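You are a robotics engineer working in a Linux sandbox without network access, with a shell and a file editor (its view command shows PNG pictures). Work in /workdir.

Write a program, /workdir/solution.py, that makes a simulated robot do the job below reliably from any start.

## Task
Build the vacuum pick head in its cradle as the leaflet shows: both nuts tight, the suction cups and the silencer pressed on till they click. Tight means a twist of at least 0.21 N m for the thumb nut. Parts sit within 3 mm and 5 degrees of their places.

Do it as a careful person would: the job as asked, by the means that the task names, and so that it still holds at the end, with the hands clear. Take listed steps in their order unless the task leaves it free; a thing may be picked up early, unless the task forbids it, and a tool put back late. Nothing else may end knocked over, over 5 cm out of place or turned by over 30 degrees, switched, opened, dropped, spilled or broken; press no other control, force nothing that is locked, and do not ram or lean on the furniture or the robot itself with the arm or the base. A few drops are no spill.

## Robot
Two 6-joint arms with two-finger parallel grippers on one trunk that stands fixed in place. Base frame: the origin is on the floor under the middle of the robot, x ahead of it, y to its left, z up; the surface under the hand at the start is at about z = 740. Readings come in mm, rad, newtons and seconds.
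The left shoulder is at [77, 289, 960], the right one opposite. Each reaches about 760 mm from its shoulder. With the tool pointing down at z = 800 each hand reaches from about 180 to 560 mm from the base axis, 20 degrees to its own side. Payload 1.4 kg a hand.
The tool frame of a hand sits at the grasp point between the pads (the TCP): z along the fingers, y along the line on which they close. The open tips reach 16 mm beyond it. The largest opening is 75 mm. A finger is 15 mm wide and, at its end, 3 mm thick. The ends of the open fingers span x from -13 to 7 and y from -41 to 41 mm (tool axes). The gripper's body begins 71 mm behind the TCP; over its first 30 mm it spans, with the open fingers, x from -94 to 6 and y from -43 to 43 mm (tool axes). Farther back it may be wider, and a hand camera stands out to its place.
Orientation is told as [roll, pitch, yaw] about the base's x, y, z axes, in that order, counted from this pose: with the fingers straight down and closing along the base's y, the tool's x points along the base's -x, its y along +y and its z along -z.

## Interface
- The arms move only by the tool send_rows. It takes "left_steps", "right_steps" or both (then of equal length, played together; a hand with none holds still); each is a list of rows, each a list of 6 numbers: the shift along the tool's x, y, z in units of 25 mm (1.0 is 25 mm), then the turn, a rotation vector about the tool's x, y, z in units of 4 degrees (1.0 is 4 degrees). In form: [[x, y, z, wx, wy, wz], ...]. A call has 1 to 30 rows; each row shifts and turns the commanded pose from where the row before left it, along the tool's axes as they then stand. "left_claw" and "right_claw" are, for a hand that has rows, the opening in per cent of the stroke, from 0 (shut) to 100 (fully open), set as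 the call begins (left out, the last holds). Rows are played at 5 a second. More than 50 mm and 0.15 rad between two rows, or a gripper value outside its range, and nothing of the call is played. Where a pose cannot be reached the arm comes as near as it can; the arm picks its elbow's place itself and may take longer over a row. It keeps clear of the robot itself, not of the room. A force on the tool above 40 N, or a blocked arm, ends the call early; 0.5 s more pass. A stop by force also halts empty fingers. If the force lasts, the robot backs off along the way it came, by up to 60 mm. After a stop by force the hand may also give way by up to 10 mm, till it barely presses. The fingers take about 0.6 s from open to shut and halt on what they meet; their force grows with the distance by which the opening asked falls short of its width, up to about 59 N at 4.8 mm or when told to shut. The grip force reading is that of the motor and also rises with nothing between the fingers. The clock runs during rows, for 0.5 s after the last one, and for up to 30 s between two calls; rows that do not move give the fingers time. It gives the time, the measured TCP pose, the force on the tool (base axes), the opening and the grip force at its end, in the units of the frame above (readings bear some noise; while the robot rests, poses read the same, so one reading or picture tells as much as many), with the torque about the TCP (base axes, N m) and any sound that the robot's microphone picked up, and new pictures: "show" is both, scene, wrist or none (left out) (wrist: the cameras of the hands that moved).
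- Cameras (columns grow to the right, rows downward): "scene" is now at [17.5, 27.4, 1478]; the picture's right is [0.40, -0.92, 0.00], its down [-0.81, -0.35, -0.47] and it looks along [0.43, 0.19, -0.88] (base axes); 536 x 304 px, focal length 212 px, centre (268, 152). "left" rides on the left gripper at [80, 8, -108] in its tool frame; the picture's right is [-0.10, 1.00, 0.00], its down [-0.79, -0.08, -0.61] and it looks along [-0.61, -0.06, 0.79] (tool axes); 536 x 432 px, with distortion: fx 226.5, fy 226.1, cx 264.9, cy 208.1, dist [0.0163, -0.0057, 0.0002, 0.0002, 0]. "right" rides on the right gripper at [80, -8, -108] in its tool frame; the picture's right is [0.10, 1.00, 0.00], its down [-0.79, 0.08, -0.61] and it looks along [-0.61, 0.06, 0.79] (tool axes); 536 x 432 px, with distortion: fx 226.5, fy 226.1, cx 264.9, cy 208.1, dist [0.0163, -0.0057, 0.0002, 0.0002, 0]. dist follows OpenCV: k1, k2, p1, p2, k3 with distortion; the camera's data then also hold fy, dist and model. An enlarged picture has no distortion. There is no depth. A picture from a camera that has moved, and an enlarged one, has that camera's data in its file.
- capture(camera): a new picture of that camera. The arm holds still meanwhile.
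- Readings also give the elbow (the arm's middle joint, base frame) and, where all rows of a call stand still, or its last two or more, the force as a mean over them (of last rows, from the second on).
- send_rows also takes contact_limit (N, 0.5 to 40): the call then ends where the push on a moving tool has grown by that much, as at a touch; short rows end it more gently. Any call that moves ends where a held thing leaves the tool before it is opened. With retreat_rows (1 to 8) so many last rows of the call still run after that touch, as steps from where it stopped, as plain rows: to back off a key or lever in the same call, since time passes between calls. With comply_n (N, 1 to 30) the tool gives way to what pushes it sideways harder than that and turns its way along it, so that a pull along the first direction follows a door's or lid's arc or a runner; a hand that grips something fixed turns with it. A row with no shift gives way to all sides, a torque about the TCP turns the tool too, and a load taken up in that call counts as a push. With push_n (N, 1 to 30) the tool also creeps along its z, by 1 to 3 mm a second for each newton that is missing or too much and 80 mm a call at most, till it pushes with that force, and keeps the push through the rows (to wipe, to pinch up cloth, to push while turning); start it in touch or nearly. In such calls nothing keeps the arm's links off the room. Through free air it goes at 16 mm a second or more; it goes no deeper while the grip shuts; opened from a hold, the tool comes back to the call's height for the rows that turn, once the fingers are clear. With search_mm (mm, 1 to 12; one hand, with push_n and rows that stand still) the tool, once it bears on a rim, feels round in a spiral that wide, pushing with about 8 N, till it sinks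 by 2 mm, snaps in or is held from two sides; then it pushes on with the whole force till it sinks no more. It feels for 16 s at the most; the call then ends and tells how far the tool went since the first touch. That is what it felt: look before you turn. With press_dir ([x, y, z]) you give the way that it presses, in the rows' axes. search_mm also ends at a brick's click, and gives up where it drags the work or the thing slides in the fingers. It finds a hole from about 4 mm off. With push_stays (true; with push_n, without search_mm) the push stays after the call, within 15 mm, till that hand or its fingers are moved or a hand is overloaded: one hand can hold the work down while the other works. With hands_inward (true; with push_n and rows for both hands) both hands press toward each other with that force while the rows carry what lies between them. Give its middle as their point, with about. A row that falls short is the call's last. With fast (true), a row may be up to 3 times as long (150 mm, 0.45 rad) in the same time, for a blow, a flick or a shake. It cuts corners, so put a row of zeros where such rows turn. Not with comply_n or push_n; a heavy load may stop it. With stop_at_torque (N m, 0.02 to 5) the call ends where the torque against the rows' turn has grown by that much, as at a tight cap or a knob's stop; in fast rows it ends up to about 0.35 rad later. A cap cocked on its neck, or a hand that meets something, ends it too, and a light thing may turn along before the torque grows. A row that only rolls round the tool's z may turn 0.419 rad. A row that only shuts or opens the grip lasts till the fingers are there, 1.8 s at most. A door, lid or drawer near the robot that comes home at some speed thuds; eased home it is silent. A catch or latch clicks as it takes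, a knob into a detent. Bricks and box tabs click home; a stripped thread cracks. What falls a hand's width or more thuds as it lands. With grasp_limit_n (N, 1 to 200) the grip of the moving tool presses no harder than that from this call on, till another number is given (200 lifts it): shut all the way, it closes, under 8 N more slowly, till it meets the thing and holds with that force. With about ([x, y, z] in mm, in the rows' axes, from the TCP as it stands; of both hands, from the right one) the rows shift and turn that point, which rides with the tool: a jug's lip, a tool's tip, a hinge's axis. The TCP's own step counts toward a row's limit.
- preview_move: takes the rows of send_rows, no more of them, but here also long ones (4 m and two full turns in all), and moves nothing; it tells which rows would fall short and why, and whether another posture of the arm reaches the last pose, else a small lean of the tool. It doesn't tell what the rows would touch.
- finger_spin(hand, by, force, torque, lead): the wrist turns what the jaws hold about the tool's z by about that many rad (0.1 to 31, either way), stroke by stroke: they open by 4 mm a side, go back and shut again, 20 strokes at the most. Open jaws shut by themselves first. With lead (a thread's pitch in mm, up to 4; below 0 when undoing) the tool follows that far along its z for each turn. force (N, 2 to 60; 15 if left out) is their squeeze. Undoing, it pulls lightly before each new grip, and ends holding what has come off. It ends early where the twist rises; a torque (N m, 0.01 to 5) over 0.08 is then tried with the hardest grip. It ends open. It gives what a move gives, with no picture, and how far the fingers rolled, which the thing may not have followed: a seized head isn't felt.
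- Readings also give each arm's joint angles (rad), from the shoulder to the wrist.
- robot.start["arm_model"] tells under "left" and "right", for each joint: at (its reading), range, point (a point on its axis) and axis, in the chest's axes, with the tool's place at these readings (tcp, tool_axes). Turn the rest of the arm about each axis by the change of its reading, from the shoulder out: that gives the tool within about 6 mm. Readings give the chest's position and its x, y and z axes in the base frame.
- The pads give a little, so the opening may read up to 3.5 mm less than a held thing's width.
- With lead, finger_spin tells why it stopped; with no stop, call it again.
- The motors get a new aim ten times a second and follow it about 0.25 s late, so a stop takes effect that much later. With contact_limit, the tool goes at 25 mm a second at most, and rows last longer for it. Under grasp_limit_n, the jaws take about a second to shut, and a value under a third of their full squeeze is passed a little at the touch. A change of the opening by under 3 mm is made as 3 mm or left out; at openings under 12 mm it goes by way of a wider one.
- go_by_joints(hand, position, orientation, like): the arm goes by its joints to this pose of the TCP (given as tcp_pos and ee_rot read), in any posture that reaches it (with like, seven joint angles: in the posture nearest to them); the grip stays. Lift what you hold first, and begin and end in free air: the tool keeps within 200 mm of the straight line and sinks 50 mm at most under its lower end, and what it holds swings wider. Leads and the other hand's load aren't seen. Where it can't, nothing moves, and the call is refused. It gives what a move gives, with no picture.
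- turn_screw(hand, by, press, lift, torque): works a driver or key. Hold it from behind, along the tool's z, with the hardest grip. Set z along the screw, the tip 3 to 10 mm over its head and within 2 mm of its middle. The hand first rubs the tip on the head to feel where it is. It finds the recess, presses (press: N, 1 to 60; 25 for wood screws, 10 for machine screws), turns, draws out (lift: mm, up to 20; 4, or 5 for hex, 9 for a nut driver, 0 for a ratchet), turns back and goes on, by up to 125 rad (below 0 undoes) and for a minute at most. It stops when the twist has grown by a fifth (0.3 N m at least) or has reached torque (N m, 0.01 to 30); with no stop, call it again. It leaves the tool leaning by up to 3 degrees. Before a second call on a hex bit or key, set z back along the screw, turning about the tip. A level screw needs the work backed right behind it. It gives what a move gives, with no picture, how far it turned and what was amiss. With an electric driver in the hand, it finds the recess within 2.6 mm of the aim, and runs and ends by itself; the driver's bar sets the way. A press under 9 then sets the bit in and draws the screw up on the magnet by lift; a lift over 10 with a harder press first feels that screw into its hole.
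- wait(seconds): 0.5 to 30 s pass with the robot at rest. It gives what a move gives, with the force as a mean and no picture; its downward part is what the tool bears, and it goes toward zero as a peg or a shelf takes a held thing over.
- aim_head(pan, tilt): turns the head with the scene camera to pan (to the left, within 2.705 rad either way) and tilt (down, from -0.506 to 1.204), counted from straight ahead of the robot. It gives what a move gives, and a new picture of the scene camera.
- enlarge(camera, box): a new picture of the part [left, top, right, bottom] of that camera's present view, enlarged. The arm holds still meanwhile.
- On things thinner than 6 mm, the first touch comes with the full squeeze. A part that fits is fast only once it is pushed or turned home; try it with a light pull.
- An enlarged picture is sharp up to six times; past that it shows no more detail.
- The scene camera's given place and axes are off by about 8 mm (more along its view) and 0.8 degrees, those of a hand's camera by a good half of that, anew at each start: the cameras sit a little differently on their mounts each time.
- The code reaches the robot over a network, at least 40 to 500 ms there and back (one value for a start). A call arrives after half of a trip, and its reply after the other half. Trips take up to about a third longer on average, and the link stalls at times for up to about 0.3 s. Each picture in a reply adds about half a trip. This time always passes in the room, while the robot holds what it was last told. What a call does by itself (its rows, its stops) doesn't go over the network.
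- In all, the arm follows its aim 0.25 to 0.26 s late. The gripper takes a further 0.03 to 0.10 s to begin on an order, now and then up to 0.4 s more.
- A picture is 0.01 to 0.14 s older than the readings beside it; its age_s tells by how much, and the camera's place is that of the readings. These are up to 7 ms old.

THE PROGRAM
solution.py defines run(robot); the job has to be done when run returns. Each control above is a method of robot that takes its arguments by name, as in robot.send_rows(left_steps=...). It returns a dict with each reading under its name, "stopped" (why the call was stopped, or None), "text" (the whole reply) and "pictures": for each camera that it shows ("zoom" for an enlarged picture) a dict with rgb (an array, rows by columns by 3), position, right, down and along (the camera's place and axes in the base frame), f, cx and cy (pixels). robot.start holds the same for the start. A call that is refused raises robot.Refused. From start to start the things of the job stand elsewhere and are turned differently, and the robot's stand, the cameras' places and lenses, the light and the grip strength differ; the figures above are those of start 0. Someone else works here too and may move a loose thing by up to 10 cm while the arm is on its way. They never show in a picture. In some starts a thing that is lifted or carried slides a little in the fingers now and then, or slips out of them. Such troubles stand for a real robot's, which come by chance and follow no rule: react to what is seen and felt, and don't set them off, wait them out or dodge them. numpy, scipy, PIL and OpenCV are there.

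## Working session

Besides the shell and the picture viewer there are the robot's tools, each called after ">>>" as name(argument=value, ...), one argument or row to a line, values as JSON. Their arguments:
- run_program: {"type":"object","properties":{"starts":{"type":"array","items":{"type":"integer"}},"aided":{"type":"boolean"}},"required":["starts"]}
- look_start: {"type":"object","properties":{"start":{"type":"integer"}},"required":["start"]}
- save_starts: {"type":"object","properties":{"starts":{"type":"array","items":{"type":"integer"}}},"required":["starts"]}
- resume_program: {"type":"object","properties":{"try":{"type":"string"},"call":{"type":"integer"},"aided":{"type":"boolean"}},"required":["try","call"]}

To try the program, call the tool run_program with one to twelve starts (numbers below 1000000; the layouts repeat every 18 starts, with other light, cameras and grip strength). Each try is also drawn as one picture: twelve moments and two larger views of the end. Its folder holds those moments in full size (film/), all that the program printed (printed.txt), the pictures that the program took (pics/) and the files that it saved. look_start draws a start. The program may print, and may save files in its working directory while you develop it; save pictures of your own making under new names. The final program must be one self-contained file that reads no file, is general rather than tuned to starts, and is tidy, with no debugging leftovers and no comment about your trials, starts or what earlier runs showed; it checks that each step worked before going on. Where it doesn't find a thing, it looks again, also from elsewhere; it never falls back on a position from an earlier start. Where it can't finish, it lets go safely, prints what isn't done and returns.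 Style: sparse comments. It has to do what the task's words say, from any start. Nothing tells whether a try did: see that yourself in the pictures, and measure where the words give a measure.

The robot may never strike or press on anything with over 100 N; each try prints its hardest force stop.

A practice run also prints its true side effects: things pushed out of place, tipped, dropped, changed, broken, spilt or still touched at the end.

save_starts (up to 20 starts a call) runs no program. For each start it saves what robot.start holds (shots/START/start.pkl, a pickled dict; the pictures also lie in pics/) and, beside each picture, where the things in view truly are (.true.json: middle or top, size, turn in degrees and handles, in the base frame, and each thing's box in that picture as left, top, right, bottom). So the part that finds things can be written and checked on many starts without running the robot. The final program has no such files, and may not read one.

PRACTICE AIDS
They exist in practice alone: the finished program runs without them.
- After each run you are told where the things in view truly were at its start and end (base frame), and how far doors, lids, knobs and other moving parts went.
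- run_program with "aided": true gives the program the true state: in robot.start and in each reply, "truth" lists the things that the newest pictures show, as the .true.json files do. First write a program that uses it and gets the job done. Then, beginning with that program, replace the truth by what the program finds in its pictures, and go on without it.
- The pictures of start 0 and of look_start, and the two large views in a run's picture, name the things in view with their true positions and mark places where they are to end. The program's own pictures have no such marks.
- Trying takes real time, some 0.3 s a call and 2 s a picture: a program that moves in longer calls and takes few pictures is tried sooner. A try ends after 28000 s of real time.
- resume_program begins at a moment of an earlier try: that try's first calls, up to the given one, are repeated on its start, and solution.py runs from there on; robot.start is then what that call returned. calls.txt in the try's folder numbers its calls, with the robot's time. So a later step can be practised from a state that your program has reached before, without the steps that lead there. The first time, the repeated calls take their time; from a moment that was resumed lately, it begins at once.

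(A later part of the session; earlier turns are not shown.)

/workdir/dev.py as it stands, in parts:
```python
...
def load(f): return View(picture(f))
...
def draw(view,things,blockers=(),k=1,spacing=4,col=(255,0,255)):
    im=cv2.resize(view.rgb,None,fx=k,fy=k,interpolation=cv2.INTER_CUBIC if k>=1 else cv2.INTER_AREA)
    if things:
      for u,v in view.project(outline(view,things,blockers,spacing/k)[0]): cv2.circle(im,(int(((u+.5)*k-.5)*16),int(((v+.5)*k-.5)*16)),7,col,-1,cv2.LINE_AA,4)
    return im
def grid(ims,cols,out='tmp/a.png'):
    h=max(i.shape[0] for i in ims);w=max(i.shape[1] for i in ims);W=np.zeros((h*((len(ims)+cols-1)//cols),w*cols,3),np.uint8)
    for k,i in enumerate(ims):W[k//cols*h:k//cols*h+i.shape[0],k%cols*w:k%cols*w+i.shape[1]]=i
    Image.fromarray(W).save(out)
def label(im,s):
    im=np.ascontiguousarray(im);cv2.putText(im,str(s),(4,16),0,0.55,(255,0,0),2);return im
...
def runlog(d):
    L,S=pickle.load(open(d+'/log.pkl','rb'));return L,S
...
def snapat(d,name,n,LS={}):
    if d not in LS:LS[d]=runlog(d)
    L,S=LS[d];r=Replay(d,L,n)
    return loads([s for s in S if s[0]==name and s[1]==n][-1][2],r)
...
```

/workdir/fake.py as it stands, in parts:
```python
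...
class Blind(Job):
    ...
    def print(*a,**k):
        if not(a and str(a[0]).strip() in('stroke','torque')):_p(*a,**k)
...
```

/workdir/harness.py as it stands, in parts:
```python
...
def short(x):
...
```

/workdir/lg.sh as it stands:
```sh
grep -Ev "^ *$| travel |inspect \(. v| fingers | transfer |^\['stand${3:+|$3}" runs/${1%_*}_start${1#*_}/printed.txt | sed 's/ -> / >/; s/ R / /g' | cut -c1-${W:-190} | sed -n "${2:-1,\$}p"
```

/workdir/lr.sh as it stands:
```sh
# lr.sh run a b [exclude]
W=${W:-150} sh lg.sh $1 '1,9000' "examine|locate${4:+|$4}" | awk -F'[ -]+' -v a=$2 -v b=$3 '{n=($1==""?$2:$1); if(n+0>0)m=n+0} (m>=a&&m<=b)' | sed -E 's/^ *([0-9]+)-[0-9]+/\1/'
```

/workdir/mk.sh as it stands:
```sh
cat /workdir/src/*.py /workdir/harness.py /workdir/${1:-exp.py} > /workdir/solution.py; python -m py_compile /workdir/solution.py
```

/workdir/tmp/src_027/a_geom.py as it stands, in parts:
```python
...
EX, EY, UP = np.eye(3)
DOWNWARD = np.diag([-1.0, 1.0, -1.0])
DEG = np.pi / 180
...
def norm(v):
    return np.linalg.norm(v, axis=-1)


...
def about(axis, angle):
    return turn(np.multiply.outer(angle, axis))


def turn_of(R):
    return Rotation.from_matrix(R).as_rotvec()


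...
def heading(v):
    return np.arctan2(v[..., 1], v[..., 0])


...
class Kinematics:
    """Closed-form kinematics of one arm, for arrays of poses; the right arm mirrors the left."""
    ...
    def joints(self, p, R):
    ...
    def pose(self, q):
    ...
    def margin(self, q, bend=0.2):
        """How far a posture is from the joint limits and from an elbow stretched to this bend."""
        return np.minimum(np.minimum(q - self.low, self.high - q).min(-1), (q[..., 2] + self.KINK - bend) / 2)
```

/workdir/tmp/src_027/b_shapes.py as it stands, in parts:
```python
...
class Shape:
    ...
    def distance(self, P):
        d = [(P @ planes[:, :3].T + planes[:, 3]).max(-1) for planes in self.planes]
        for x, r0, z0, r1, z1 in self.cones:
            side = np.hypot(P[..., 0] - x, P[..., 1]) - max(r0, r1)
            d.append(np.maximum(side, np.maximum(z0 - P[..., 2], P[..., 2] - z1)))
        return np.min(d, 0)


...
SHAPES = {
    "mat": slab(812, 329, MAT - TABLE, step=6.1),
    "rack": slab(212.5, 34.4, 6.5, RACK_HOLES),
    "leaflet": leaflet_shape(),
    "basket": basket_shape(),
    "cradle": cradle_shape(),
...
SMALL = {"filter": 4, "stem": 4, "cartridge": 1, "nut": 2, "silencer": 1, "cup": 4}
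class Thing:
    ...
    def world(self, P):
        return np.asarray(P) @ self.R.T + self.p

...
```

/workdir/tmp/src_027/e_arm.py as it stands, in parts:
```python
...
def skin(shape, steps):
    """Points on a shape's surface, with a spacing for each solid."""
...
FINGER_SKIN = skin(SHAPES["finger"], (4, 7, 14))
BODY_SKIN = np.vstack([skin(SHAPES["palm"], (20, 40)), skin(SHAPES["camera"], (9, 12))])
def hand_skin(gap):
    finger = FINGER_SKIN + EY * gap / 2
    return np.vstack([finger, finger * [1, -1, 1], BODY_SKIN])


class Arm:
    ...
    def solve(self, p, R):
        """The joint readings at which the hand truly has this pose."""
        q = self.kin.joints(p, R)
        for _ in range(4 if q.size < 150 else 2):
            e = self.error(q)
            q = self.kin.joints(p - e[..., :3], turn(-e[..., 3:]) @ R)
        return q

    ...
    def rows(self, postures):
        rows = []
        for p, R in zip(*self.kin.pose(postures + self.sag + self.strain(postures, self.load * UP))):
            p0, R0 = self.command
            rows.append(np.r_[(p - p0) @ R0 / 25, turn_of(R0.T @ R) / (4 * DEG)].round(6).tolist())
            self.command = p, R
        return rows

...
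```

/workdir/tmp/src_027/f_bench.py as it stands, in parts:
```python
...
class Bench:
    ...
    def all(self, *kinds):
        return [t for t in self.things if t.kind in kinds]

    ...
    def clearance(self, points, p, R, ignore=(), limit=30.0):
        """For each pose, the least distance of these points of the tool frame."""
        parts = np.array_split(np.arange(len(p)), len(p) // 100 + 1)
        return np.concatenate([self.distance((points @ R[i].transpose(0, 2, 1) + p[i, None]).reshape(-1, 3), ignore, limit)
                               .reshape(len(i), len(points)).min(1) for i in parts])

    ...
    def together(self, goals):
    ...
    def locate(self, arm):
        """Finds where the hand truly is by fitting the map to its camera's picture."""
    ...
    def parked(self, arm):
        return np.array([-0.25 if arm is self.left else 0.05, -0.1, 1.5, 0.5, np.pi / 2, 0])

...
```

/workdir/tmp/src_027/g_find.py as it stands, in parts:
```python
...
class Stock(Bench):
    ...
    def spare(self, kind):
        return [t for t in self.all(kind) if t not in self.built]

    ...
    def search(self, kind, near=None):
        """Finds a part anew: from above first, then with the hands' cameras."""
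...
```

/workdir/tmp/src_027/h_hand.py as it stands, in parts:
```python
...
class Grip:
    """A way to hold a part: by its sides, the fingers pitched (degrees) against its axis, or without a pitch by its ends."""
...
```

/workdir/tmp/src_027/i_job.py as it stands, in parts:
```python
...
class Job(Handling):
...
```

```bash
cd /workdir && sh lr.sh 027_104 465 515 | cut -c1-140; cat > t75.py <<'EOF'
from dev import *
for d in sorted(glob.glob('runs/0[12]*')):
    if not os.path.exists(d+'/log.pkl'):continue
    try:L,S=runlog(d)
    except Exception:continue
    for n,l in enumerate(L):
        if l and isinstance(l[2],dict) and 'would meet' in l[2].get('text',''):
            side='left' if 'left_steps' in l[1] else 'right';r=l[2]
            print(d[5:],n,side,len(l[1].get(side+'_steps',[])),r.get(side+'_tcp_pos'),r.get(side+'_ee_rot'),r.get(side+'_joint angles'),[x for x in r['text'].split('\n') if 'would meet' in x][0][:260])
EOF
python t75.py
```

```text
465 work  >33.29 off [-3.8,-0.4,33.3] F [1.3,-2.0,5.6]  
466 sight  >0.83 off [-3.8,-0.8,33.8] tilt [2.1,1.6] grip [-0.1,0.0,16.1] [0.1,-0.3] 
471 reach  > [0.4,-0.0,0.6] 
473 sight  >0.84 off [2.1,0.5,34.7] tilt [0.1,0.8] grip [-0.0,0.0,15.9] [0.3,-0.3] 
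476 work  >18.24 off [0.4,0.4,18.2] F [2.5,-2.4,-3.4]  
477 sight  >0.82 off [0.7,-0.3,16.7] tilt [-0.5,0.1] grip [0.8,0.1,15.9] [0.0,-0.2] 
480 work  >1.23 off [-0.6,-0.3,1.2] F [0.3,0.8,-0.5]  
481 sight  >0.81 off [-0.1,0.3,1.3] tilt [-0.0,0.2] grip [0.8,0.0,16.0] [-0.3,-0.3] 
480 feed  >  
486 check  >-1.68  
486 seated  >True  
487 pick (L nut[177.3,-109.0,746.1] g-10) >!the left arm was stopped: it would meet the robot  
487 fetch  >!the left arm was stopped: it would meet the robot  
the left arm was stopped: it would meet the robot
490 stayed (L nut[177.3,-109.0,746.1] nut[419.6,59.5,816.0]) >False  
504 scan  >()  5s
490 search (nut [177.3,-109.0,746.1]) >  9s
488 recover (nut[419.6,59.5,816.0]) >  9s
510 pick (L nut[178.1,-108.1,746.2] g-10) >!the left arm was stopped: it would meet the robot  
510 fetch  >!the left arm was stopped: it would meet the robot  
the left arm was stopped: it would meet the robot
514 stayed (L nut[178.1,-108.1,746.2] nut[419.6,59.5,816.0]) >False  
514 search (nut [178.1,-108.1,746.2]) >  10s
512 recover (nut[419.6,59.5,816.0]) >  10s
487 attempt (nut (-118.00 0 70) 18) >! t=1050.4 64s
Traceback (most recent call last):
  File "solution.py", line 2336, in harness
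    try:f(r)
        ~^^^
  File "solution.py", line 2357, in <lambda>
    traces();harness(robot,lambda r:Dev(r).build())
                                    ~~~~~~~~~~~~^^
  File "solution.py", line 2272, in build
    self.attempt(*todo[0])
    ~~~~~~~~~~~~^^^^^^^^^^
  File "solution.py", line 2322, in g
    try:r=f(self,*a,**k);return r
          ~^^^^^^^^^^^^^
  File "solution.py", line 2264, in attempt
    self.recover(goal())
    ~~~~~~~~~~~~^^^^^^^^
  File "solution.py", line 2354, in recover
    if s.fails>8 or now()>1900:raise Abort()
                               ^^^^^^^^^^^^^
<run_path>.Abort
real 2460 cpu 203
014_start0 108 left 24 [341.9, -82.0, 875.7] [0.038, -0.005, -2.212] [1.025, 0.906, 0.0, 0.932, 1.265, 1.581, -1.187] left hand out of reach, approached as far as the arm can: row 19 (row 19: the arm would meet the other arm; short by 17.0 mm and 0.07 rad)
014_start0 111 left 18 [341.7, -82.6, 876.1] [0.042, -0.005, -2.213] [1.026, 0.906, 0.0, 0.93, 1.265, 1.581, -1.187] left hand out of reach, approached as far as the arm can: row 1 (row 1: the arm would meet the other arm; short by 7.0 mm and 0.017 rad)
024_start61 263 left 24 [309.9, 2.1, 808.2] [-0.115, -0.529, 0.241] [0.965, 0.436, 0.0, 2.042, 0.34, 2.012, 1.101] left hand out of reach, approached as far as the arm can: row 18 (row 18: the arm would meet the robot's body; short by 6.0 mm and 0.07 rad)
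024_start61 266 left 14 [291.2, 26.1, 788.9] [-0.037, -0.313, 0.238] [0.885, 0.478, 0.0, 2.023, 0.466, 1.834, 1.093] left hand out of reach, approached as far as the arm can: row 5 (row 5: the arm would meet the robot's body; short by 3.0 mm and 0.035 rad)
027_start104 487 left 11 [180.1, -121.4, 835.9] [-0.07, 0.15, -0.086] [1.143, 0.834, 0.0, 1.26, 1.061, 1.405, 1.063] left hand out of reach, approached as far as the arm can: row 11 (row 11: the arm would meet the robot's body; short by 11.0 mm and 0.0 rad)
027_start104 511 left 21 [179.3, -124.9, 821.2] [-0.077, 0.155, -0.002] [1.141, 0.834, 0.0, 1.319, 0.981, 1.396, 1.147] left hand out of reach, approached as far as the arm can: row 21 (row 21: the arm would meet the robot's body; short by 4.0 mm and 0.0 rad)
027_start104 540 left 21 [180.5, -122.0, 823.9] [-0.078, 0.14, -0.124] [1.147, 0.848, 0.0, 1.279, 1.019, 1.41, 1.028] left hand out of reach, approached as far as the arm can: row 21 (row 21: the arm would meet the robot's body; short by 11.0 mm and 0.017 rad)
027_start104 569 left 21 [179.1, -125.7, 824.4] [-0.082, 0.15, -0.031] [1.145, 0.834, 0.0, 1.307, 0.991, 1.401, 1.122] left hand out of reach, approached as far as the arm can: row 21 (row 21: the arm would meet the robot's body; short by 7.0 mm and 0.017 rad)
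027_start104 598 left 21 [179.0, -123.1, 823.0] [-0.072, 0.15, -0.056] [1.147, 0.843, 0.0, 1.295, 1.009, 1.405, 1.094] left hand out of reach, approached as far as the arm can: row 21 (row 21: the arm would meet the robot's body; short by 8.0 mm and 0.017 rad)
027_start104 627 left 21 [178.1, -124.1, 822.1] [-0.073, 0.152, -0.053] [1.147, 0.845, 0.0, 1.297, 1.004, 1.403, 1.101] left hand out of reach, approached as far as the arm can: row 21 (row 21: the arm would meet the robot's body; short by 9.0 mm and 0.017 rad)
027_start104 656 left 21 [180.1, -125.6, 822.4] [-0.073, 0.149, -0.12] [1.148, 0.876, 0.0, 1.239, 1.042, 1.407, 1.033] left hand out of reach, approached as far as the arm can: row 21 (row 21: the arm would meet the robot's body; short by 7.0 mm and 0.017 rad)
027_start104 658 left 6 [179.6, -126.5, 825.7] [-0.071, 0.15, -0.123] [1.15, 0.876, 0.0, 1.223, 1.058, 1.407, 1.033] left hand out of reach, approached as far as the arm can: row 1 (row 1: the arm would meet the robot's body; short by 10.0 mm and 0.0 rad)
027_start97 463 left 15 [201.3, 245.9, 879.5] [0.0, -0.031, -0.633] [0.421, -0.257, 0.0, 2.452, 0.916, 1.564, -0.213] left hand out of reach, approached as far as the arm can: row 7 (row 7: the arm would meet the robot's body; short by 1.0 mm and 0.122 rad)
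027_start97 468 left 10 [203.2, 244.0, 889.4] [0.0, -0.044, -0.604] [0.419, -0.276, 0.0, 2.421, 0.955, 1.564, -0.185] left hand out of reach, approached as far as the arm can: row 2 (row 2: the arm would meet the robot's body; short by 1.0 mm and 0.07 rad)
027_start97 855 left 3 [279.7, 236.8, 861.6] [-0.026, -0.381, -0.312] [0.255, -0.244, 0.0, 2.529, 0.48, 1.524, -0.052] left hand out of reach, approached as far as the arm can: row 3 (row 3: the arm would meet the robot's body; short by 9.0 mm and 0.035 rad)
027_start97 856 left 3 [279.7, 236.8, 861.5] [-0.026, -0.381, -0.312] [0.255, -0.244, 0.0, 2.529, 0.48, 1.524, -0.052] left hand out of reach, approached as far as the arm can: row 1 (row 1: the arm would meet the robot's body; short by 28.0 mm and 0.105 rad)
027_start97 857 left 3 [279.7, 236.8, 861.5] [-0.026, -0.381, -0.312] [0.255, -0.244, 0.0, 2.529, 0.48, 1.524, -0.052] left hand out of reach, approached as far as the arm can: row 1 (row 1: the arm would meet the robot's body; short by 37.0 mm and 0.14 rad)
027_start97 858 left 5 [279.5, 236.5, 861.5] [-0.026, -0.38, -0.314] [0.257, -0.244, 0.0, 2.529, 0.48, 1.524, -0.052] left hand out of reach, approached as far as the arm can: row 1 (row 1: the arm would meet the robot's body; short by 5.0 mm and 0.017 rad)
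```

```bash
cd /workdir && sed -n 52,100p src/a_geom.py; sed -n 186,200p src/b_shapes.py; grep -n "def stand_shape" -A14 src/b_shapes.py
```

```text
def flat(v):
    return v * [1, 1, 0]


def lattice(*axes):
    return np.stack(np.meshgrid(*axes, indexing="ij"), -1).reshape(-1, len(axes))


class Kinematics:
    """Closed-form kinematics of one arm, for arrays of poses; the right arm mirrors the left."""
    BASE = np.array([60.0, 300.0, 960.0])
    WRIST = np.array([-44.0, 0.0, -166.3])
    REST = np.array([[1.0, 0, 0], [0, 0, -1], [0, 1, 0]])
    SHOULDER, UPPER, FORE, KINK, LINK = 20.0, 264.0, 252.24, -0.2402, 74.0
    JOINTS = [0, 1, 3, 4, 5, 6]

    def __init__(self, side, ranges):
        self.mirror = np.array([1.0, 1.0 if side == "left" else -1.0, 1.0])
        self.base = self.BASE * self.mirror
        self.low, self.high = np.array(ranges)[self.JOINTS].T

    def joints(self, p, R):
        p, R = p * self.mirror, R * np.outer(self.mirror, self.mirror)
        w = p + R @ self.WRIST - self.BASE
        q1 = -heading(w)
        A = about(UP, q1) @ R @ self.REST.T
        pitch = np.arctan2(A[..., 2, 1], -A[..., 0, 1]) + np.pi / 2
        r = norm(flat(w)) - self.SHOULDER - self.LINK * np.sin(pitch)
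        z = w[..., 2] - self.LINK * np.cos(pitch)
        c = (r * r + z * z - self.UPPER ** 2 - self.FORE ** 2) / (2 * self.UPPER * self.FORE)
        bend = np.arccos(np.clip(c, -1, 0.99))
        q2 = np.arctan2(r, z) - np.arctan2(self.FORE * np.sin(bend), self.UPPER + self.FORE * np.cos(bend))
        q3 = bend - self.KINK
        return np.stack([q1, q2, q3, pitch - q2 - q3, np.arccos(np.clip(A[..., 1, 1], -1, 1)),
                         np.arctan2(-A[..., 1, 0], A[..., 1, 2])], -1)

    def pose(self, q):
        q1, q2, q3, q4, q5, q6 = np.moveaxis(q, -1, 0)
        links = ((self.UPPER, q2), (self.FORE, q2 + q3 + self.KINK), (self.LINK, q2 + q3 + q4))
        r = self.SHOULDER + sum(length * np.sin(a) for length, a in links)
        z = sum(length * np.cos(a) for length, a in links)
        R = about(UP, -q1) @ about(EY, q2 + q3 + q4) @ about(EX, -q5) @ about(EY, q6) @ self.REST
        p = self.BASE + np.stack([r * np.cos(q1), -r * np.sin(q1), z], -1) - R @ self.WRIST
        return p * self.mirror, R * np.outer(self.mirror, self.mirror)

    def margin(self, q, bend=0.2):
        """How far a posture is from the joint limits and from an elbow stretched to this bend."""
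        return np.minimum(np.minimum(q - self.low, self.high - q).min(-1), (q[..., 2] + self.KINK - bend) / 2)
    "finger": finger_shape(),
    "palm": Shape([box((-96, -52, -105), (8, 52, -50)), box((-105, -60, -200), (17, 60, -105))]),
    "camera": Shape([[(x, y, z) for x, z in ((72, -110), (96, -93), (116, -118), (92, -135)) for y in (-26, 26)],
                     box((0, -16, -122), (80, 16, -106))]),
    "limb": turned([(42, -35), (42, 295)], ()),
    "wrist": turned([(48, -40), (48, 120)], ()),
    "stand": Shape([box((-200, -525, 790), (163, 500, 857))] + [box((10, y - 50, 857), (110, y + 50, 950)) for y in (-300, 300)]),
}
LONG = ("cradle", "bar", "manifold", "plate")
SMALL = {"filter": 4, "stem": 4, "cartridge": 1, "nut": 2, "silencer": 1, "cup": 4}


class Thing:
    def __init__(self, kind, p, R=np.eye(3)):
        self.kind, self.shape, self.p, self.R = kind, SHAPES[kind], np.array(p, float), R
```

```bash
cd /workdir && export OMP_NUM_THREADS=1 && sh lr.sh 027_105 596 640 | cut -c1-140; cat > t76.py <<'EOF'
from dev import *
d='runs/027_start105';L,S=runlog(d)
n=[s[1] for s in S if s[0]=='fetch' and s[1]>620][0]
j,a,k=snapat(d,'fetch',n);th=j.spare('nut')[0];print(short(th),[short(t) for t in j.things if norm(t.p-th.p)<200 or t.kind=='stand'])
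print(j.right.kin.low,j.right.kin.high)
for arm in j.arms:
  for pitch in (0,10,20,30,40,52,62,-10,-20,-30):
    g=Grip('nut',pitch);az=np.arange(0,360,10)*DEG;R=th.R@about(UP,az)@g.taking;p=th.world(g.point)-g.depth*R[:,:,2]
    q=arm.solve(p,R);m=arm.kin.margin(q);pts=hand_skin(g.gap)
    c=j.clearance(pts[pts[:,2]<5],p,R,[th]);c2=j.clearance(pts[pts[:,2]<5],p,R,j.all(*SMALL))
    i=np.flatnonzero((m>-.1)&(c2>-12))
    print(arm.side,pitch,' '.join(f'{np.degrees(heading(R[k,:,0])):.0f}:m{m[k]:.2f},c{c[k]:.0f}/{c2[k]:.0f}' for k in i))
EOF
python t76.py; python show.py 027_105 627 628 629 630 631 632 2>&1 | tail -3
```

```text
602 next_move (nut[171.9,-262.8,742.8] nut[322.8,-26.8,816.0]) >(inf   )  3s
602 next_move (nut[171.9,-262.8,742.8] nut[322.8,-26.8,816.0]) >(inf   )  3s
602 next_move (nut[171.9,-262.8,742.8] nut[322.8,-26.8,816.0]) >(inf   )  3s
602 fetch  >!the nut cannot be taken from where it is  10s
the nut cannot be taken from where it is
605 stayed (L nut[171.9,-262.8,742.8] nut[322.8,-26.8,816.0]) >False  
619 scan  >(nut[331.4,216.8,830.6]/86.4)  4s
624 scan  >()  2s
630 scan  >()  4s
605 search (nut [171.9,-262.8,742.8]) >  15s
602 recover (nut[322.8,-26.8,816.0]) >  15s
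635 next_move (nut[169.8,-262.5,743.0] nut[322.8,-26.8,816.0]) >(inf   )  3s
635 next_move (nut[169.8,-262.5,743.0] nut[322.8,-26.8,816.0]) >(inf   )  3s
635 next_move (nut[169.8,-262.5,743.0] nut[322.8,-26.8,816.0]) >(inf   )  3s
635 fetch  >!the nut cannot be taken from where it is  10s
the nut cannot be taken from where it is
635 search (nut [169.8,-262.5,743.0]) >  15s
635 recover (nut[322.8,-26.8,816.0]) >  15s
602 attempt (nut (118.00 0 70) 18) >! t=1559.9 197s
Traceback (most recent call last):
  File "solution.py", line 2336, in harness
    try:f(r)
        ~^^^
  File "solution.py", line 2357, in <lambda>
    traces();harness(robot,lambda r:Dev(r).build())
                                    ~~~~~~~~~~~~^^
  File "solution.py", line 2272, in build
    self.attempt(*todo[0])
    ~~~~~~~~~~~~^^^^^^^^^^
  File "solution.py", line 2322, in g
    try:r=f(self,*a,**k);return r
          ~^^^^^^^^^^^^^
  File "solution.py", line 2264, in attempt
    self.recover(goal())
    ~~~~~~~~~~~~^^^^^^^^
  File "solution.py", line 2354, in recover
    if s.fails>8 or now()>1900:raise Abort()
                               ^^^^^^^^^^^^^
<run_path>.Abort
real 3688 cpu 571
nut[169.8,-262.5,743.0] ['stand[5.4,-10.5,-0.0]', 'cup[199.2,-159.8,746.0]', 'cup[274.6,-292.2,746.0]', 'cup[317.8,-205.3,746.0]', 'silencer[188.4,-91.1,743.5]', 'nut[169.8,-262.5,743.0]']
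[-2.583 -1.536  0.035 -1.536  0.035 -2.059] [3.019 2.059 3.054 1.536 3.107 2.059]
left 0 
left 10 
left 20 
left 30 
left 40 
left 52 10:m-0.03,c-11/-11
left 62 
left -10 
left -20 180:m-0.03,c-10/-10 -170:m-0.03,c-9/-9 -160:m-0.03,c-11/-11 160:m-0.03,c-11/-11
left -30 180:m-0.03,c-1/-1 -170:m-0.03,c-6/-6 -160:m-0.03,c-10/-10 160:m-0.08,c-10/-10 170:m-0.03,c-6/-6
right 0 
right 10 
right 20 
right 30 
right 40 
right 52 
right 62 
right -10 
right -20 180:m0.55,c-10/-10 -170:m0.56,c-9/-9 -160:m0.57,c-11/-11 160:m0.50,c-11/-11
right -30 180:m0.70,c-1/-1 -170:m0.72,c-6/-6 -160:m0.73,c-10/-10 160:m0.64,c-10/-10 170:m0.68,c-6/-6
632 locate (R) v0.66
```

View /workdir/runs/027_start105/film.png

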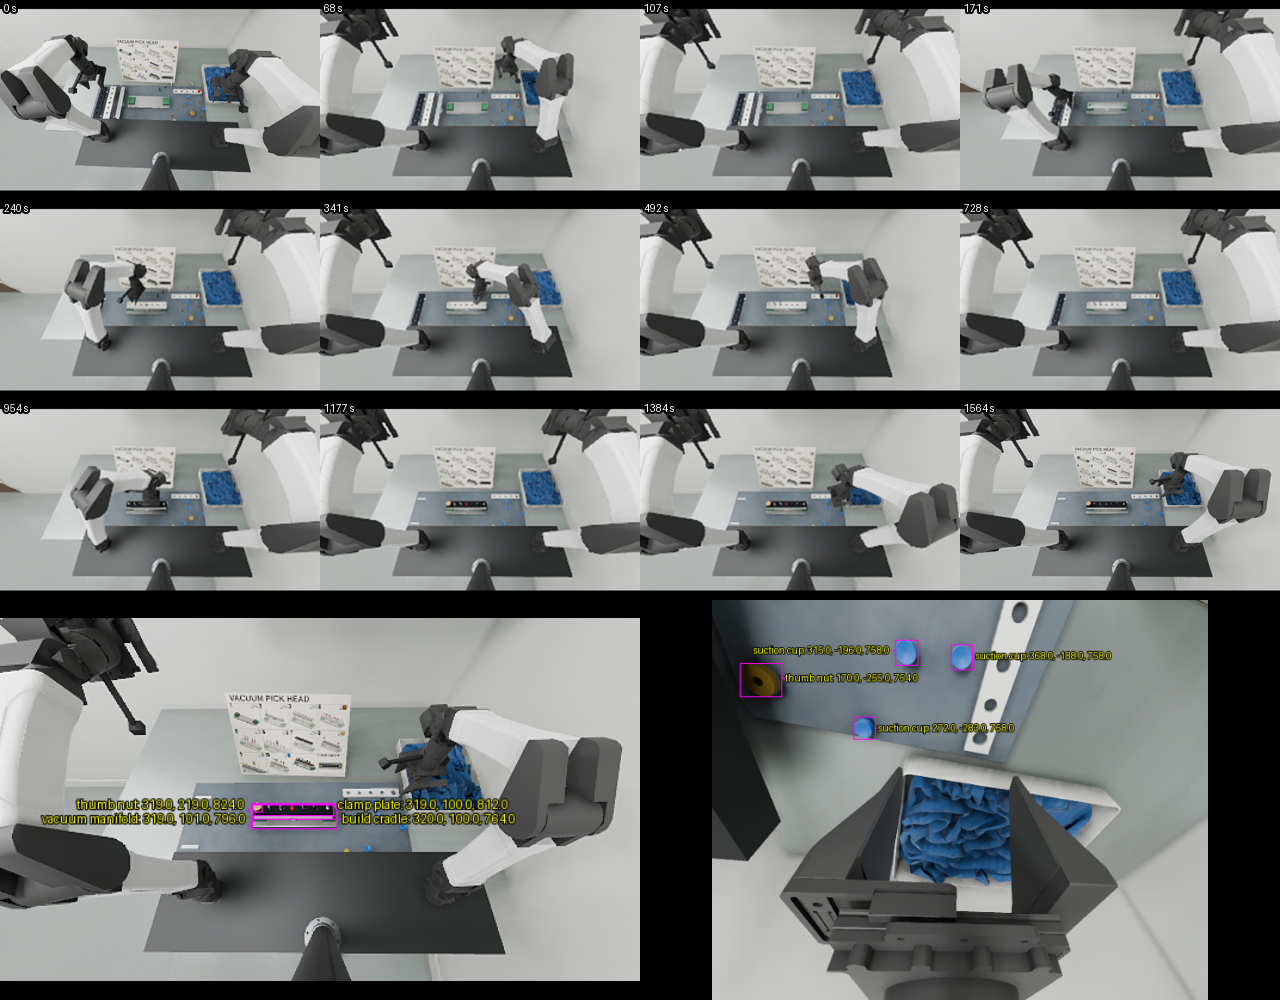

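```bash
cd /workdir && export OMP_NUM_THREADS=1 && cat > t76.py <<'EOF'
from dev import *
d='runs/027_start105';L,S=runlog(d)
n=[s[1] for s in S if s[0]=='fetch' and s[1]>620][0]
j,a,k=snapat(d,'fetch',n);th=j.spare('nut')[0];arm=j.right;T=list(j.things)
for pitch in (-10,-20,-30,-34):
    g=Grip('nut',pitch);R=g.taking;p=th.world(g.point)-g.depth*R[:,2];pts=hand_skin(g.gap);P=pts@R.T+p
    for t in T:
        j.things=[t];dd=j.distance(P[pts[:,2]<5],[th]);k=dd.argmin()
        if dd[k]<8:print(pitch,short(t),dd[k].round(),pts[pts[:,2]<5][k].round(),P[pts[:,2]<5][k].round())
j.things=T
ims=[]
for nm,n,_ in S:
    if nm=='locate' and n>600:
        jj,(a,),_=snapat(d,nm,n)
        if a.side=='right' and a.pose()[0][1]<-150 and len(ims)<6:
            v=jj.locate(a);v.rgb=(255*(v.rgb/255.)**.5).astype(np.uint8);ims.append(label(draw(v,jj.all('stand'),k=1),f'{n} {v.score:.2f}'))
grid(ims,3)
EOF
python t76.py
```

```text
-10 stand[5.4,-10.5,-0.0] -28.0 [ 116.  -26. -118.] [  78. -288.  901.]
-20 stand[5.4,-10.5,-0.0] -10.0 [ 116.  -26. -118.] [ 105. -288.  915.]
-20 cup[274.6,-292.2,746.0] 6.0 [-94. -42. -47.] [ 278. -304.  776.]
-30 stand[5.4,-10.5,-0.0] -1.0 [ 7. 22.  4.] [ 167. -240.  763.]
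-30 mat[357.7,-109.9,740.0] 7.0 [-15. -27.   4.] [ 186. -289.  753.]
-30 basket[482.8,-453.4,740.0] 4.0 [-105.  -60. -105.] [ 319. -322.  802.]
-30 cup[274.6,-292.2,746.0] -1.0 [-87. -35. -50.] [ 276. -297.  763.]
-34 stand[5.4,-10.5,-0.0] -0.0 [ 7. 22.  4.] [ 168. -240.  763.]
-34 mat[357.7,-109.9,740.0] 3.0 [-94. -55. -47.] [ 280. -317.  749.]
-34 basket[482.8,-453.4,740.0] 4.0 [-105.  -60. -105.] [ 322. -322.  791.]
-34 cup[274.6,-292.2,746.0] -5.0 [-88. -28. -45.] [ 274. -290.  751.]
```

View /workdir/tmp/a.png

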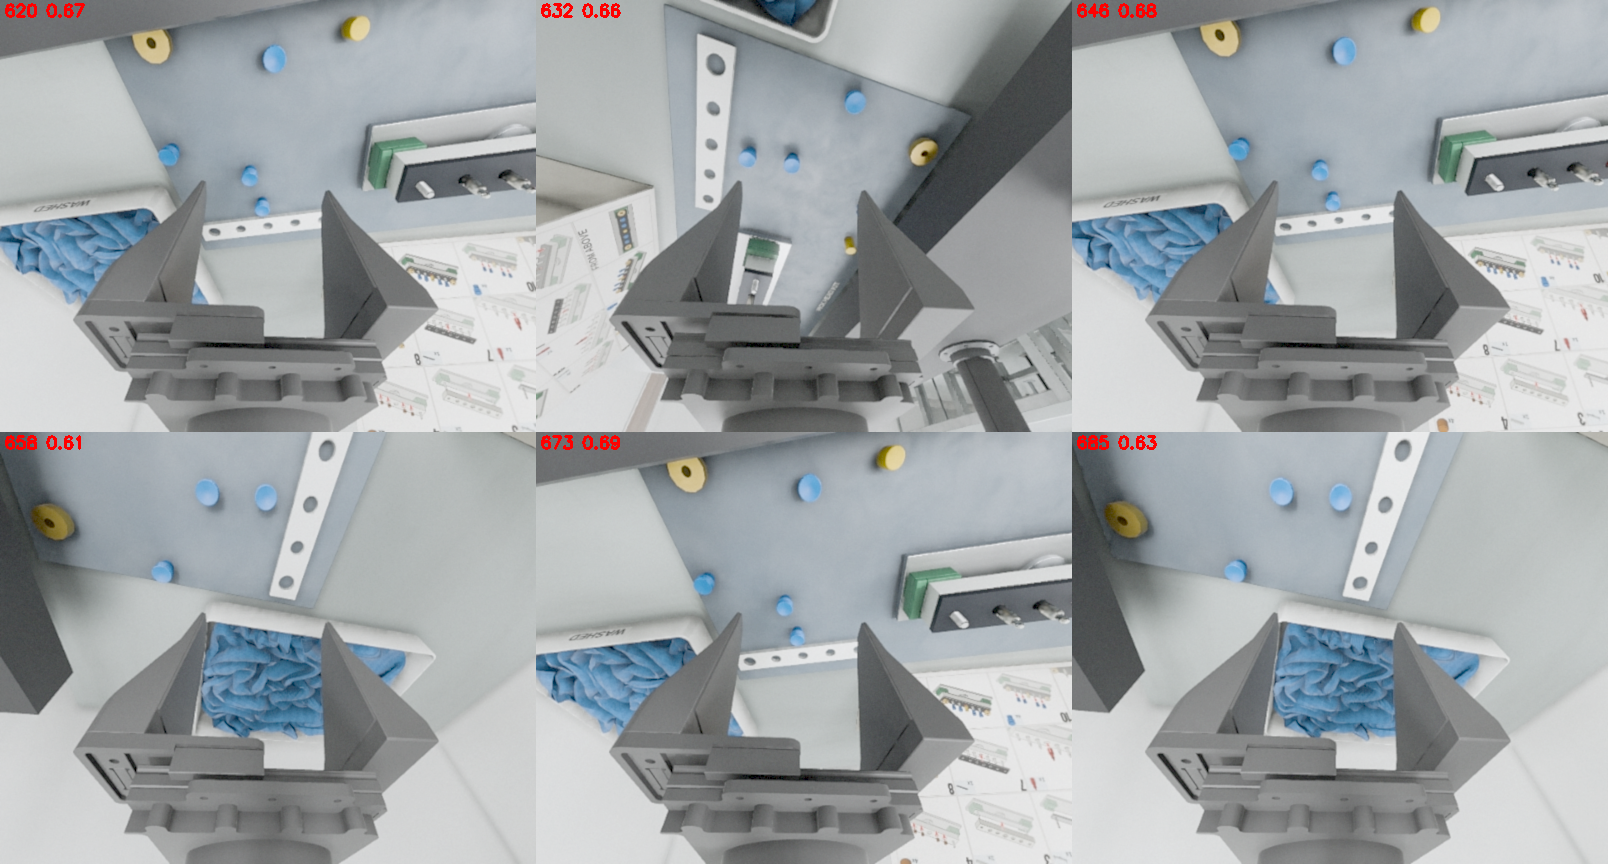

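```bash
cd /workdir && cat > exp3.py <<'EOF'
def run(robot):
    j=Job(robot);j.together([j.parked(a) for a in j.arms]);rng=np.random.default_rng(1);out=[]
    for a in j.arms:
        lo,hi=np.array([140,-330,750,-3.2,-.7,-.35]),np.array([330,450,930,3.2,.7,.35])
        def pose(x):
            return x[:3]*a.kin.mirror,about(UP,x[3])@about(EY,x[4])@about(EX,x[5])@DOWNWARD
        def ok(x):
            p,R=pose(x)
            return (x>lo).all() and (x<hi).all() and a.kin.margin(a.kin.joints(p,R))>.08 and 30<(BODY_SKIN@R[0]+p[0]).min()<190
        for c in range(220):
            while not ok(x:=rng.uniform(lo,hi)):pass
            poses=[pose(x)]
            while len(poses)<26:
                if ok(y:=x+rng.uniform(-1,1,6)*[35,70,50,.3,.2,.12]):x=y;poses.append(pose(x))
            q=a.kin.joints(*poses[0]);poses=[a.kin.pose(a.q+f*(q-a.q)) for f in(.25,.5,.75)]+poses
            p0,R0=a.command;rows=[]
            for p,R in poses:rows.append(np.r_[(p-p0)@R0/25,turn_of(R0.T@R)/(4*DEG)].tolist());p0,R0=p,R
            try:r=robot.preview_move(**{a.side+'_steps':rows});r={k:v for k,v in r.items() if k!='pictures'}
            except robot.Refused as e:r=str(e)
            out.append((a.side,poses,r))
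            if c==0:print(str(r)[:1500])
    pickle.dump(out,open('prev.pkl','wb'));print(' '*3000)
EOF
sh mk.sh exp3.py
```

```text
(no output)
```

>>> run_program(
  starts=[15],
  aided=true,
)

```text
start 15: the program ran to its end; ended at 94 s after 441 calls; force stops 0; side effects: none; picture: runs/028_start15/film.png
truly, at the start (base frame, mm): build cradle middle [320.0, 100.0, 764.0], turned -90.0 degrees; carrier bar middle [300.0, 305.0, 782.0], turned 0.0 degrees; vacuum manifold middle [300.0, 380.0, 758.0], turned 0.0 degrees; clamp plate middle [300.0, 455.0, 759.0], turned 0.0 degrees; bronze filter middle [218.0, -272.0, 751.0], turned -113.0 degrees; cup stem middle [486.0, -66.0, 759.0], turned 47.0 degrees; bronze filter middle [299.0, -151.0, 751.0], turned -175.0 degrees; cup stem middle [449.0, -17.0, 770.0], turned 154.0 degrees; bronze filter middle [330.0, -272.0, 751.0], turned -164.0 degrees; cup stem middle [416.0, 25.0, 770.0], turned -105.0 degrees; bronze filter middle [223.0, -67.0, 751.0], turned 93.0 degrees; cup stem middle [498.0, -222.0, 746.0], turned 129.0 degrees; venturi cartridge middle [415.0, -272.0, 769.0], turned 90.0 degrees; suction cup middle [196.0, -151.0, 758.0], turned 51.0 degrees; suction cup middle [315.0, -196.0, 758.0], turned 39.0 degrees; suction cup middle [272.0, -283.0, 758.0], turned 43.0 degrees
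truly, at the end (base frame, mm): build cradle middle [320.0, 100.0, 764.0], turned -90.0 degrees; carrier bar middle [300.0, 305.0, 782.0], turned 0.0 degrees; vacuum manifold middle [300.0, 380.0, 758.0], turned 0.0 degrees; clamp plate middle [300.0, 455.0, 759.0], turned 0.0 degrees; bronze filter middle [218.0, -272.0, 751.0], turned -113.0 degrees; cup stem middle [486.0, -66.0, 759.0], turned 47.0 degrees; bronze filter middle [299.0, -151.0, 751.0], turned -175.0 degrees; cup stem middle [449.0, -17.0, 770.0], turned 154.0 degrees; bronze filter middle [330.0, -272.0, 751.0], turned -164.0 degrees; cup stem middle [416.0, 25.0, 770.0], turned -105.0 degrees; bronze filter middle [223.0, -67.0, 751.0], turned 93.0 degrees; cup stem middle [498.0, -222.0, 746.0], turned 129.0 degrees; venturi cartridge middle [415.0, -272.0, 769.0], turned 90.0 degrees; suction cup middle [196.0, -151.0, 758.0], turned 51.0 degrees; suction cup middle [315.0, -196.0, 758.0], turned 39.0 degrees; suction cup middle [272.0, -283.0, 758.0], turned 43.0 degrees
```

```bash
cd /workdir; head -c 3300 runs/028*/printed.txt
```

```text
{'stopped': None, 'text': "left hand would fall short: row 6, 16, 17, 18, 19, 20, 21, 22, 23, 24, 25, 26, 27, 28, 29 (row 6: the arm would meet the robot's body; short by 6.0 mm and 0.052 rad; no clear posture reaches the last pose from here; it does with the tool turned by [0.087, 0.227, 0.105] rad about the base axes)", 'left hand would fall short': "row 6, 16, 17, 18, 19, 20, 21, 22, 23, 24, 25, 26, 27, 28, 29 (row 6: the arm would meet the robot's body; short by 6.0 mm and 0.052 rad; no clear posture reaches the last pose from here; it does with the tool turned by [0.087, 0.227, 0.105] rad about the base axes)", 'truth': [{'name': 'build cradle', 'centre':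 [320.0, 100.0, 764.0], 'size': [300.0, 90.0, 36.0], 'yaw': -90.0, 'tilt': 0, 'foot_top_z': [746.0, 782.0]}, {'name': 'carrier bar', 'centre': [300.0, 305.0, 782.0], 'size': [270.0, 50.0, 72.0], 'yaw': 0.0, 'tilt': 0, 'foot_top_z': [746.0, 818.0]}, {'name': 'vacuum manifold', 'centre': [300.0, 380.0, 758.0], 'size': [270.0, 44.0, 24.0], 'yaw': 0.0, 'tilt': 0, 'foot_top_z': [746.0, 770.0]}, {'name': 'clamp plate', 'centre': [300.0, 455.0, 759.0], 'size': [270.0, 44.0, 8.0], 'yaw': 0.0, 'tilt': 0, 'foot_top_z': [755.0, 763.0]}, {'name': 'bronze filter', 'centre': [218.0, -272.0, 751.0], 'size': [14.0, 14.0, 10.0], 'yaw': -113.0, 'tilt': 0, 'foot_top_z': [746.0, 756.0]}, {'name': 'cup stem', 'centre': [486.0, -66.0, 759.0], 'size': [14.0, 14.0, 49.0], 'yaw': 47.0, 'tilt': 56, 'foot_top_z': [737.0, 781.0]}, {'name': 'bronze 
{'stopped': None, 'text': "right hand would fall short: row 4, 5, 6, 7, 8, 9, 10, 11, 12, 13, 14, 15, 16, 17, 18, 19, 20, 21, 22, 23, 24, 25, 26, 27, 28 (row 4: the arm would meet the robot's body; short by 36.0 mm and 0.175 rad; another posture of the arm reaches the last pose)", 'right hand would fall short': "row 4, 5, 6, 7, 8, 9, 10, 11, 12, 13, 14, 15, 16, 17, 18, 19, 20, 21, 22, 23, 24, 25, 26, 27, 28 (row 4: the arm would meet the robot's body; short by 36.0 mm and 0.175 rad; another posture of the arm reaches the last pose)", 'truth': [{'name': 'build cradle', 'centre': [320.0, 100.0, 764.0], 'size': [300.0, 90.0, 36.0], 'yaw': -90.0, 'tilt': 0, 'foot_top_z': [746.0, 782.0]}, {'name': 'carrier bar', 'centre': [300.0, 305.0, 782.0], 'size': [270.0, 50.0, 72.0], 'yaw': 0.0, 'tilt': 0, 'foot_top_z': [746.0, 818.0]}, {'name': 'vacuum manifold', 'centre': [300.0, 380.0, 758.0], 'size': [270.0, 44.0, 24.0], 'yaw': 0.0, 'tilt': 0, 'foot_top_z': [746.0,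 770.0]}, {'name': 'clamp plate', 'centre': [300.0, 455.0, 759.0], 'size': [270.0, 44.0, 8.0], 'yaw': 0.0, 'tilt': 0, 'foot_top_z': [755.0, 763.0]}, {'name': 'bronze filter', 'centre': [218.0, -272.0, 751.0], 'size': [14.0, 14.0, 10.0], 'yaw': -113.0, 'tilt': 0, 'foot_top_z': [746.0, 756.0]}, {'name': 'cup stem', 'centre': [486.0, -66.0, 759.0], 'size': [14.0, 14.0, 49.0], 'yaw': 47.0, 'tilt': 56, 'foot_top_z': [737.0, 781.0]}, {'name': 'bronze filter', 'centre': [299.0, -151.0, 751.0], 'size': [14.0, 14.0, 10.0], 'yaw': -175.0
                                                                                                                                                                                                                                                                                                          
```

```bash
cd /workdir && export OMP_NUM_THREADS=1 && cat > t77.py <<'EOF'
from dev import *
import re,collections
O=pickle.load(open('runs/028_start15/prev.pkl','rb'));D=[];why=collections.Counter()
st=pickle.load(open('shots/15/start.pkl','rb'));K={s:Kinematics(s,st['arm_model'][s]['range']) for s in('left','right')}
for side,poses,r in O:
    if isinstance(r,str):why['ref']+=1;continue
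    m=re.search(r'short: row ([\d, ]+)\(row \d+: ([^;]*)',r['text']);bad=set(map(int,m[1].split(','))) if m else set();why[m and m[2]]+=1
    for k,(p,R) in enumerate(poses,1):
        if k not in bad or k-1 not in bad and k>4:D.append((side,p,R,k not in bad))
if __name__=='__main__':
    print(why,len(D),sum(not d[3] for d in D))
    cam=skin(SHAPES['camera'],(9,12))
    for side in('left','right'):
        P=np.vstack([BODY_SKIN@R.T+p for s,p,R,ok in D if ok and s==side]);ys=np.arange(-420,421,30)
        print(side,'   '+' '.join(f'{y:4d}' for y in ys))
        for z in range(1060,760,-20):
            Q=P[abs(P[:,2]-z)<10];print(f'{z:7d}',' '.join(f'{Q[abs(Q[:,1]-y)<15,0].min(initial=999):4.0f}' for y in ys))
EOF
python t77.py
```

```text
Counter({"the arm would meet the robot's body": 415, None: 24, 'the arm would meet the other arm': 1}) 7572 673
left    -420 -390 -360 -330 -300 -270 -240 -210 -180 -150 -120  -90  -60  -30    0   30   60   90  120  150  180  210  240  270  300  330  360  390  420
   1060  999  999  999  999  151  129  119   92   54   48   45   55   47   37   42   40   59   64   63   62   66   60   54   73   91   85   88   73   75
   1040  999  999  999  157  169  126   72   85   38   36   34   35   31   58   41   47   52   51   51   64   70   70   63   80   93   86   74   52   70
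   1020  999  999  999  161  151  122   42   42   44   34   40   32   31   49   41   44   41   33   44   33   34   43   69   87   95   61   78   57   56
   1000  999  999  999  169  147  128   50   44   41   39   37   35   46   49   45   50   40   39   44   37   38   46   72   63   80   51   47   67   45
    980  999  999  173  160  156  118   65   46   45   36   41   39   51   40   45   40   46   44   50   48   50   49   72   71  100   49   52   66   41
    960  999  999  999  160  142  126   58   61   52   32   40   46   63   36   31   36   35   60   54   43   42   43   64  101   86   77   69   49   51
    940  999  999  999  200  141  120   43   44   51   37   36   38   41   38   41   30   38   59   46   39   36   39   64  101  106   84   64   56   51
    920  999  999  999  205  178  130   50   45   47   41   41   45   43   35   46   56   59   65   56   55   50   71   82   89   97   79   55   49   62
    900  999  999  999  241  160  158   83   56   61   65   65   65   61   55   74   76   67   65   72   64   60   72   76   91   87   72   66   67   66
    880  999  999  999  999  223  171   82   80   79   86   63   65   65   58   74   76   70   70   74   67   67   83   95  102   85   75   83   80   89
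    860  999  999  999  999  242  209  185  139  101   91   61   64   89   84   72   70   65   68   75   78   82   83   92  108  105   95   97   89   97
    840  999  999  999  999  274  209  195  183  158  107  106  121  120   87   99  102   86   91  101   98  150  141  120  131  132  131  105  124   77
    820  999  999  999  999  999  226  206  185  184  154  155  147  154  157  162  166  166  154  156  177  171  174  167  153  173  181  171  148   71
    800  999  999  999  999  999  999  293  196  189  172  168  164  173  179  165  168  173  160  152  178  185  177  171  165  169  183  183  164   85
    780  999  999  999  999  999  999  999  999  191  198  219  185  175  174  180  178  225  162  151  193  189  178  177  169  162  182  200  176  181
right    -420 -390 -360 -330 -300 -270 -240 -210 -180 -150 -120  -90  -60  -30    0   30   60   90  120  150  180  210  240  270  300  330  360  390  420
   1060   76   59   83   80   90   60   62   74   35   67   56   52   56   39   45   38   38   44   54   51   39   50   53   95  175  999  999  999  999
   1040   75   67   63   77   91   61   54   53   39   46   47   49   50   33   30   42   46   43   51   44   43   54   57   96  183  999  999  999  999
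   1020   52   73   61   78   86   73   60   57   47   45   35   35   47   40   35   38   41   35   38   37   43   62   63   85  159  217  999  999  999
   1000   45   64   71   75   97   81   63   66   65   51   32   43   51   50   44   42   48   41   40   48   55   56   85   72  175  222  999  999  999
    980   50   49   68   83   97   92   76   53   56   52   43   44   47   44   41   54   56   57   47   50   48   57   76  100  166  220  999  999  999
    960   57   63   55   58  105   92   80   50   43   48   42   37   41   42   41   40   50   48   47   55   46   42   89   82  151  212  999  999  999
    940   47   61   60   67  103   97   78   61   58   56   44   45   42   44   47   37   49   39   42   52   42   36   73   98  131  182  999  999  999
    920   42   53   52   87   99  102   83   72   64   61   42   44   36   37   42   44   53   32   38   40   45   54   63  103  165  202  999  999  999
    900   55   54   66   93   97   87   82   92   56   54   52   48   34   42   72   73   70   46   55   38   34   47   60  131  157  180  999  999  999
    880   75   82   96   98  108   91   78   87   78   63   66   70   61   57   85   77   54   57   51   45   32   46  130  144  142  161  213  999  999
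    860   97  117  129  136  118   95   95   95   95   88   89   96   63   89   82   82   57   66   46   44   46  160  161  149  154  181  219  999  999
    840  122  152  145  145  154  120  124  122  137  146  129  153  147  108  114  102   94   90   89   70  164  168  169  174  197  204  218  999  999
    820  165  162  156  165  173  167  157  154  173  153  154  170  181  170  167  162  152  151  170  173  171  184  183  189  199  209  999  999  999
    800  169  156  149  160  175  168  174  170  169  150  158  171  178  165  162  165  183  178  184  173  180  196  194  194  201  999  999  999  999
    780  166  156  153  158  196  176  200  198  226  197  188  187  199  183  178  163  192  211  213  176  185  248  342  999  999  999  999  999  999
```

```bash
cd /workdir && export OMP_NUM_THREADS=1 && cat > t78.py <<'EOF'
from t77 import *
from scipy.optimize import minimize
p=np.array([d[1]*K[d[0]].mirror for d in D]);R=np.array([d[2]*np.outer(K[d[0]].mirror,K[d[0]].mirror) for d in D]);ok=np.array([d[3] for d in D]);q=K['left'].joints(p,R)
S=SHAPES['stand']
if __name__=='__main__':
  cam=skin(SHAPES['camera'],(14,20));fin=hand_skin(75)[:2*len(FINGER_SKIN):5];pal=skin(SHAPES['palm'],(20,40))
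  C=np.array([S.distance((X@R.transpose(0,2,1)+p[:,None]).reshape(-1,3)).reshape(len(p),-1).min(1) for X in(fin,pal,cam)]).T;c=C.min(1)
  for a in range(-30,50,5):
    print(a,[(int((i&ok).sum()),int((i&~ok).sum())) for k in range(3) for i in [(c>=a)&(c<a+5+999*(a==45))&(C.argmin(1)==k)]])
  i=np.flatnonzero(~ok&(c>4));i=i[np.argsort(p[i,1])]
  for k in i[::max(1,len(i)//45)]:print(D[k][0][0],p[k].round(),(p[k]+R[k]@[94,0,-114]).round(),C[k].round(),q[k].round(2))
EOF
python t78.py
```

```text
-30 [(1, 34), (0, 3), (2, 26)]
-25 [(3, 38), (2, 3), (3, 25)]
-20 [(3, 74), (0, 2), (15, 28)]
-15 [(4, 77), (4, 4), (58, 22)]
-10 [(21, 90), (13, 5), (83, 11)]
-5 [(68, 106), (13, 2), (108, 9)]
0 [(219, 39), (13, 2), (103, 6)]
5 [(286, 6), (22, 1), (114, 0)]
10 [(330, 6), (22, 0), (141, 1)]
15 [(353, 2), (22, 0), (130, 0)]
20 [(353, 0), (24, 0), (156, 0)]
25 [(343, 0), (26, 0), (127, 0)]
30 [(338, 1), (16, 1), (137, 0)]
35 [(280, 0), (17, 0), (103, 1)]
40 [(272, 0), (13, 0), (103, 0)]
45 [(934, 0), (113, 0), (1381, 0)]
r [ 175. -213.  906.] [ 257. -156. 1015.] [12. 10. 63.] [ 1.44  1.02  0.6   1.34  1.59 -1.3 ]
l [ 166. -160.  885.] [  60. -151.  988.] [ 9. 40. 72.] [1.29 0.82 1.04 1.2  1.66 1.25]
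l [ 206. -130.  853.] [ 191. -161.  997.] [11. 44. 73.] [0.98 0.89 1.23 1.16 1.08 1.55]
l [212. -43. 864.] [159.  52. 963.] [11. 55. 82.] [1.09 0.49 1.67 0.83 1.47 0.16]
r [161. -13. 908.] [  59.  -25. 1014.] [ 32.  96. 134.] [1.16 0.19 1.9  0.96 1.63 1.36]
l [191.  87. 886.] [ 215.  155. 1014.] [16. 55. 81.] [ 1.14  0.31  1.9   1.14  1.59 -0.61]
l [162. 113. 881.] [ 91. 190. 985.] [15. 63. 33.] [ 0.9  -0.11  2.33  0.79  1.42  0.27]
r [184. 132. 874.] [168. 220. 991.] [ 7. 61. 36.] [ 0.89  0.11  2.17  0.96  1.44 -0.3 ]
l [191. 171. 886.] [110. 111. 995.] [ 6. 28. 57.] [ 0.54 -0.48  2.57  0.85  1.57  1.39]
l [191. 208. 846.] [ 99. 199. 962.] [ 7. 30. 21.] [ 0.29 -0.24  2.61  0.7   1.42  0.61]
l [210. 226. 879.] [120. 274. 987.] [17. 54. 12.] [ 0.61 -0.22  2.43  0.87  1.72 -0.04]
r [150. 235. 919.] [  86.  285. 1043.] [37. 33. 67.] [ 0.34 -0.3   2.38  1.22  1.37 -0.04]
r [234. 269. 921.] [ 243.  202. 1052.] [ 5.  9. 74.] [-0.2  -0.85  2.65  1.01  1.42  1.98]
r [276. 275. 860.] [249. 222. 996.] [11. 15. 90.] [-0.41 -0.37  2.81  0.41  1.14  1.53]
r [174. 278. 911.] [105. 405. 944.] [ 5. 10. 22.] [-0.45 -0.48  2.52  1.29  0.9  -1.43]
l [194. 284. 825.] [178. 323. 966.] [11. 42. 47.] [ 0.04  0.46  2.22  1.03  1.44 -0.25]
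r [197. 290. 898.] [157. 404. 983.] [13. 28. 30.] [ 0.06 -0.57  2.53  1.06  1.32 -1.17]
r [148. 300. 918.] [  94.  273. 1053.] [16. 29. 62.] [ 0.39 -0.11  2.36  1.32  1.82  0.19]
r [181. 301. 923.] [ 147.  224. 1044.] [ 7. 18. 71.] [-0.48 -0.55  2.47  1.2   1.44  0.83]
l [199. 302. 915.] [ 200.  417. 1007.] [ 4. 15. 61.] [ 0.04 -0.77  2.56  1.17  1.36 -1.72]
r [183. 318. 920.] [ 266.  280. 1037.] [10. 19. 77.] [-0.64 -0.5   2.46  1.36  1.47  1.8 ]
l [202. 362. 928.] [  83.  356. 1015.] [45. 55. 39.] [-0.15 -0.6   2.46  1.    1.73 -0.33]
```

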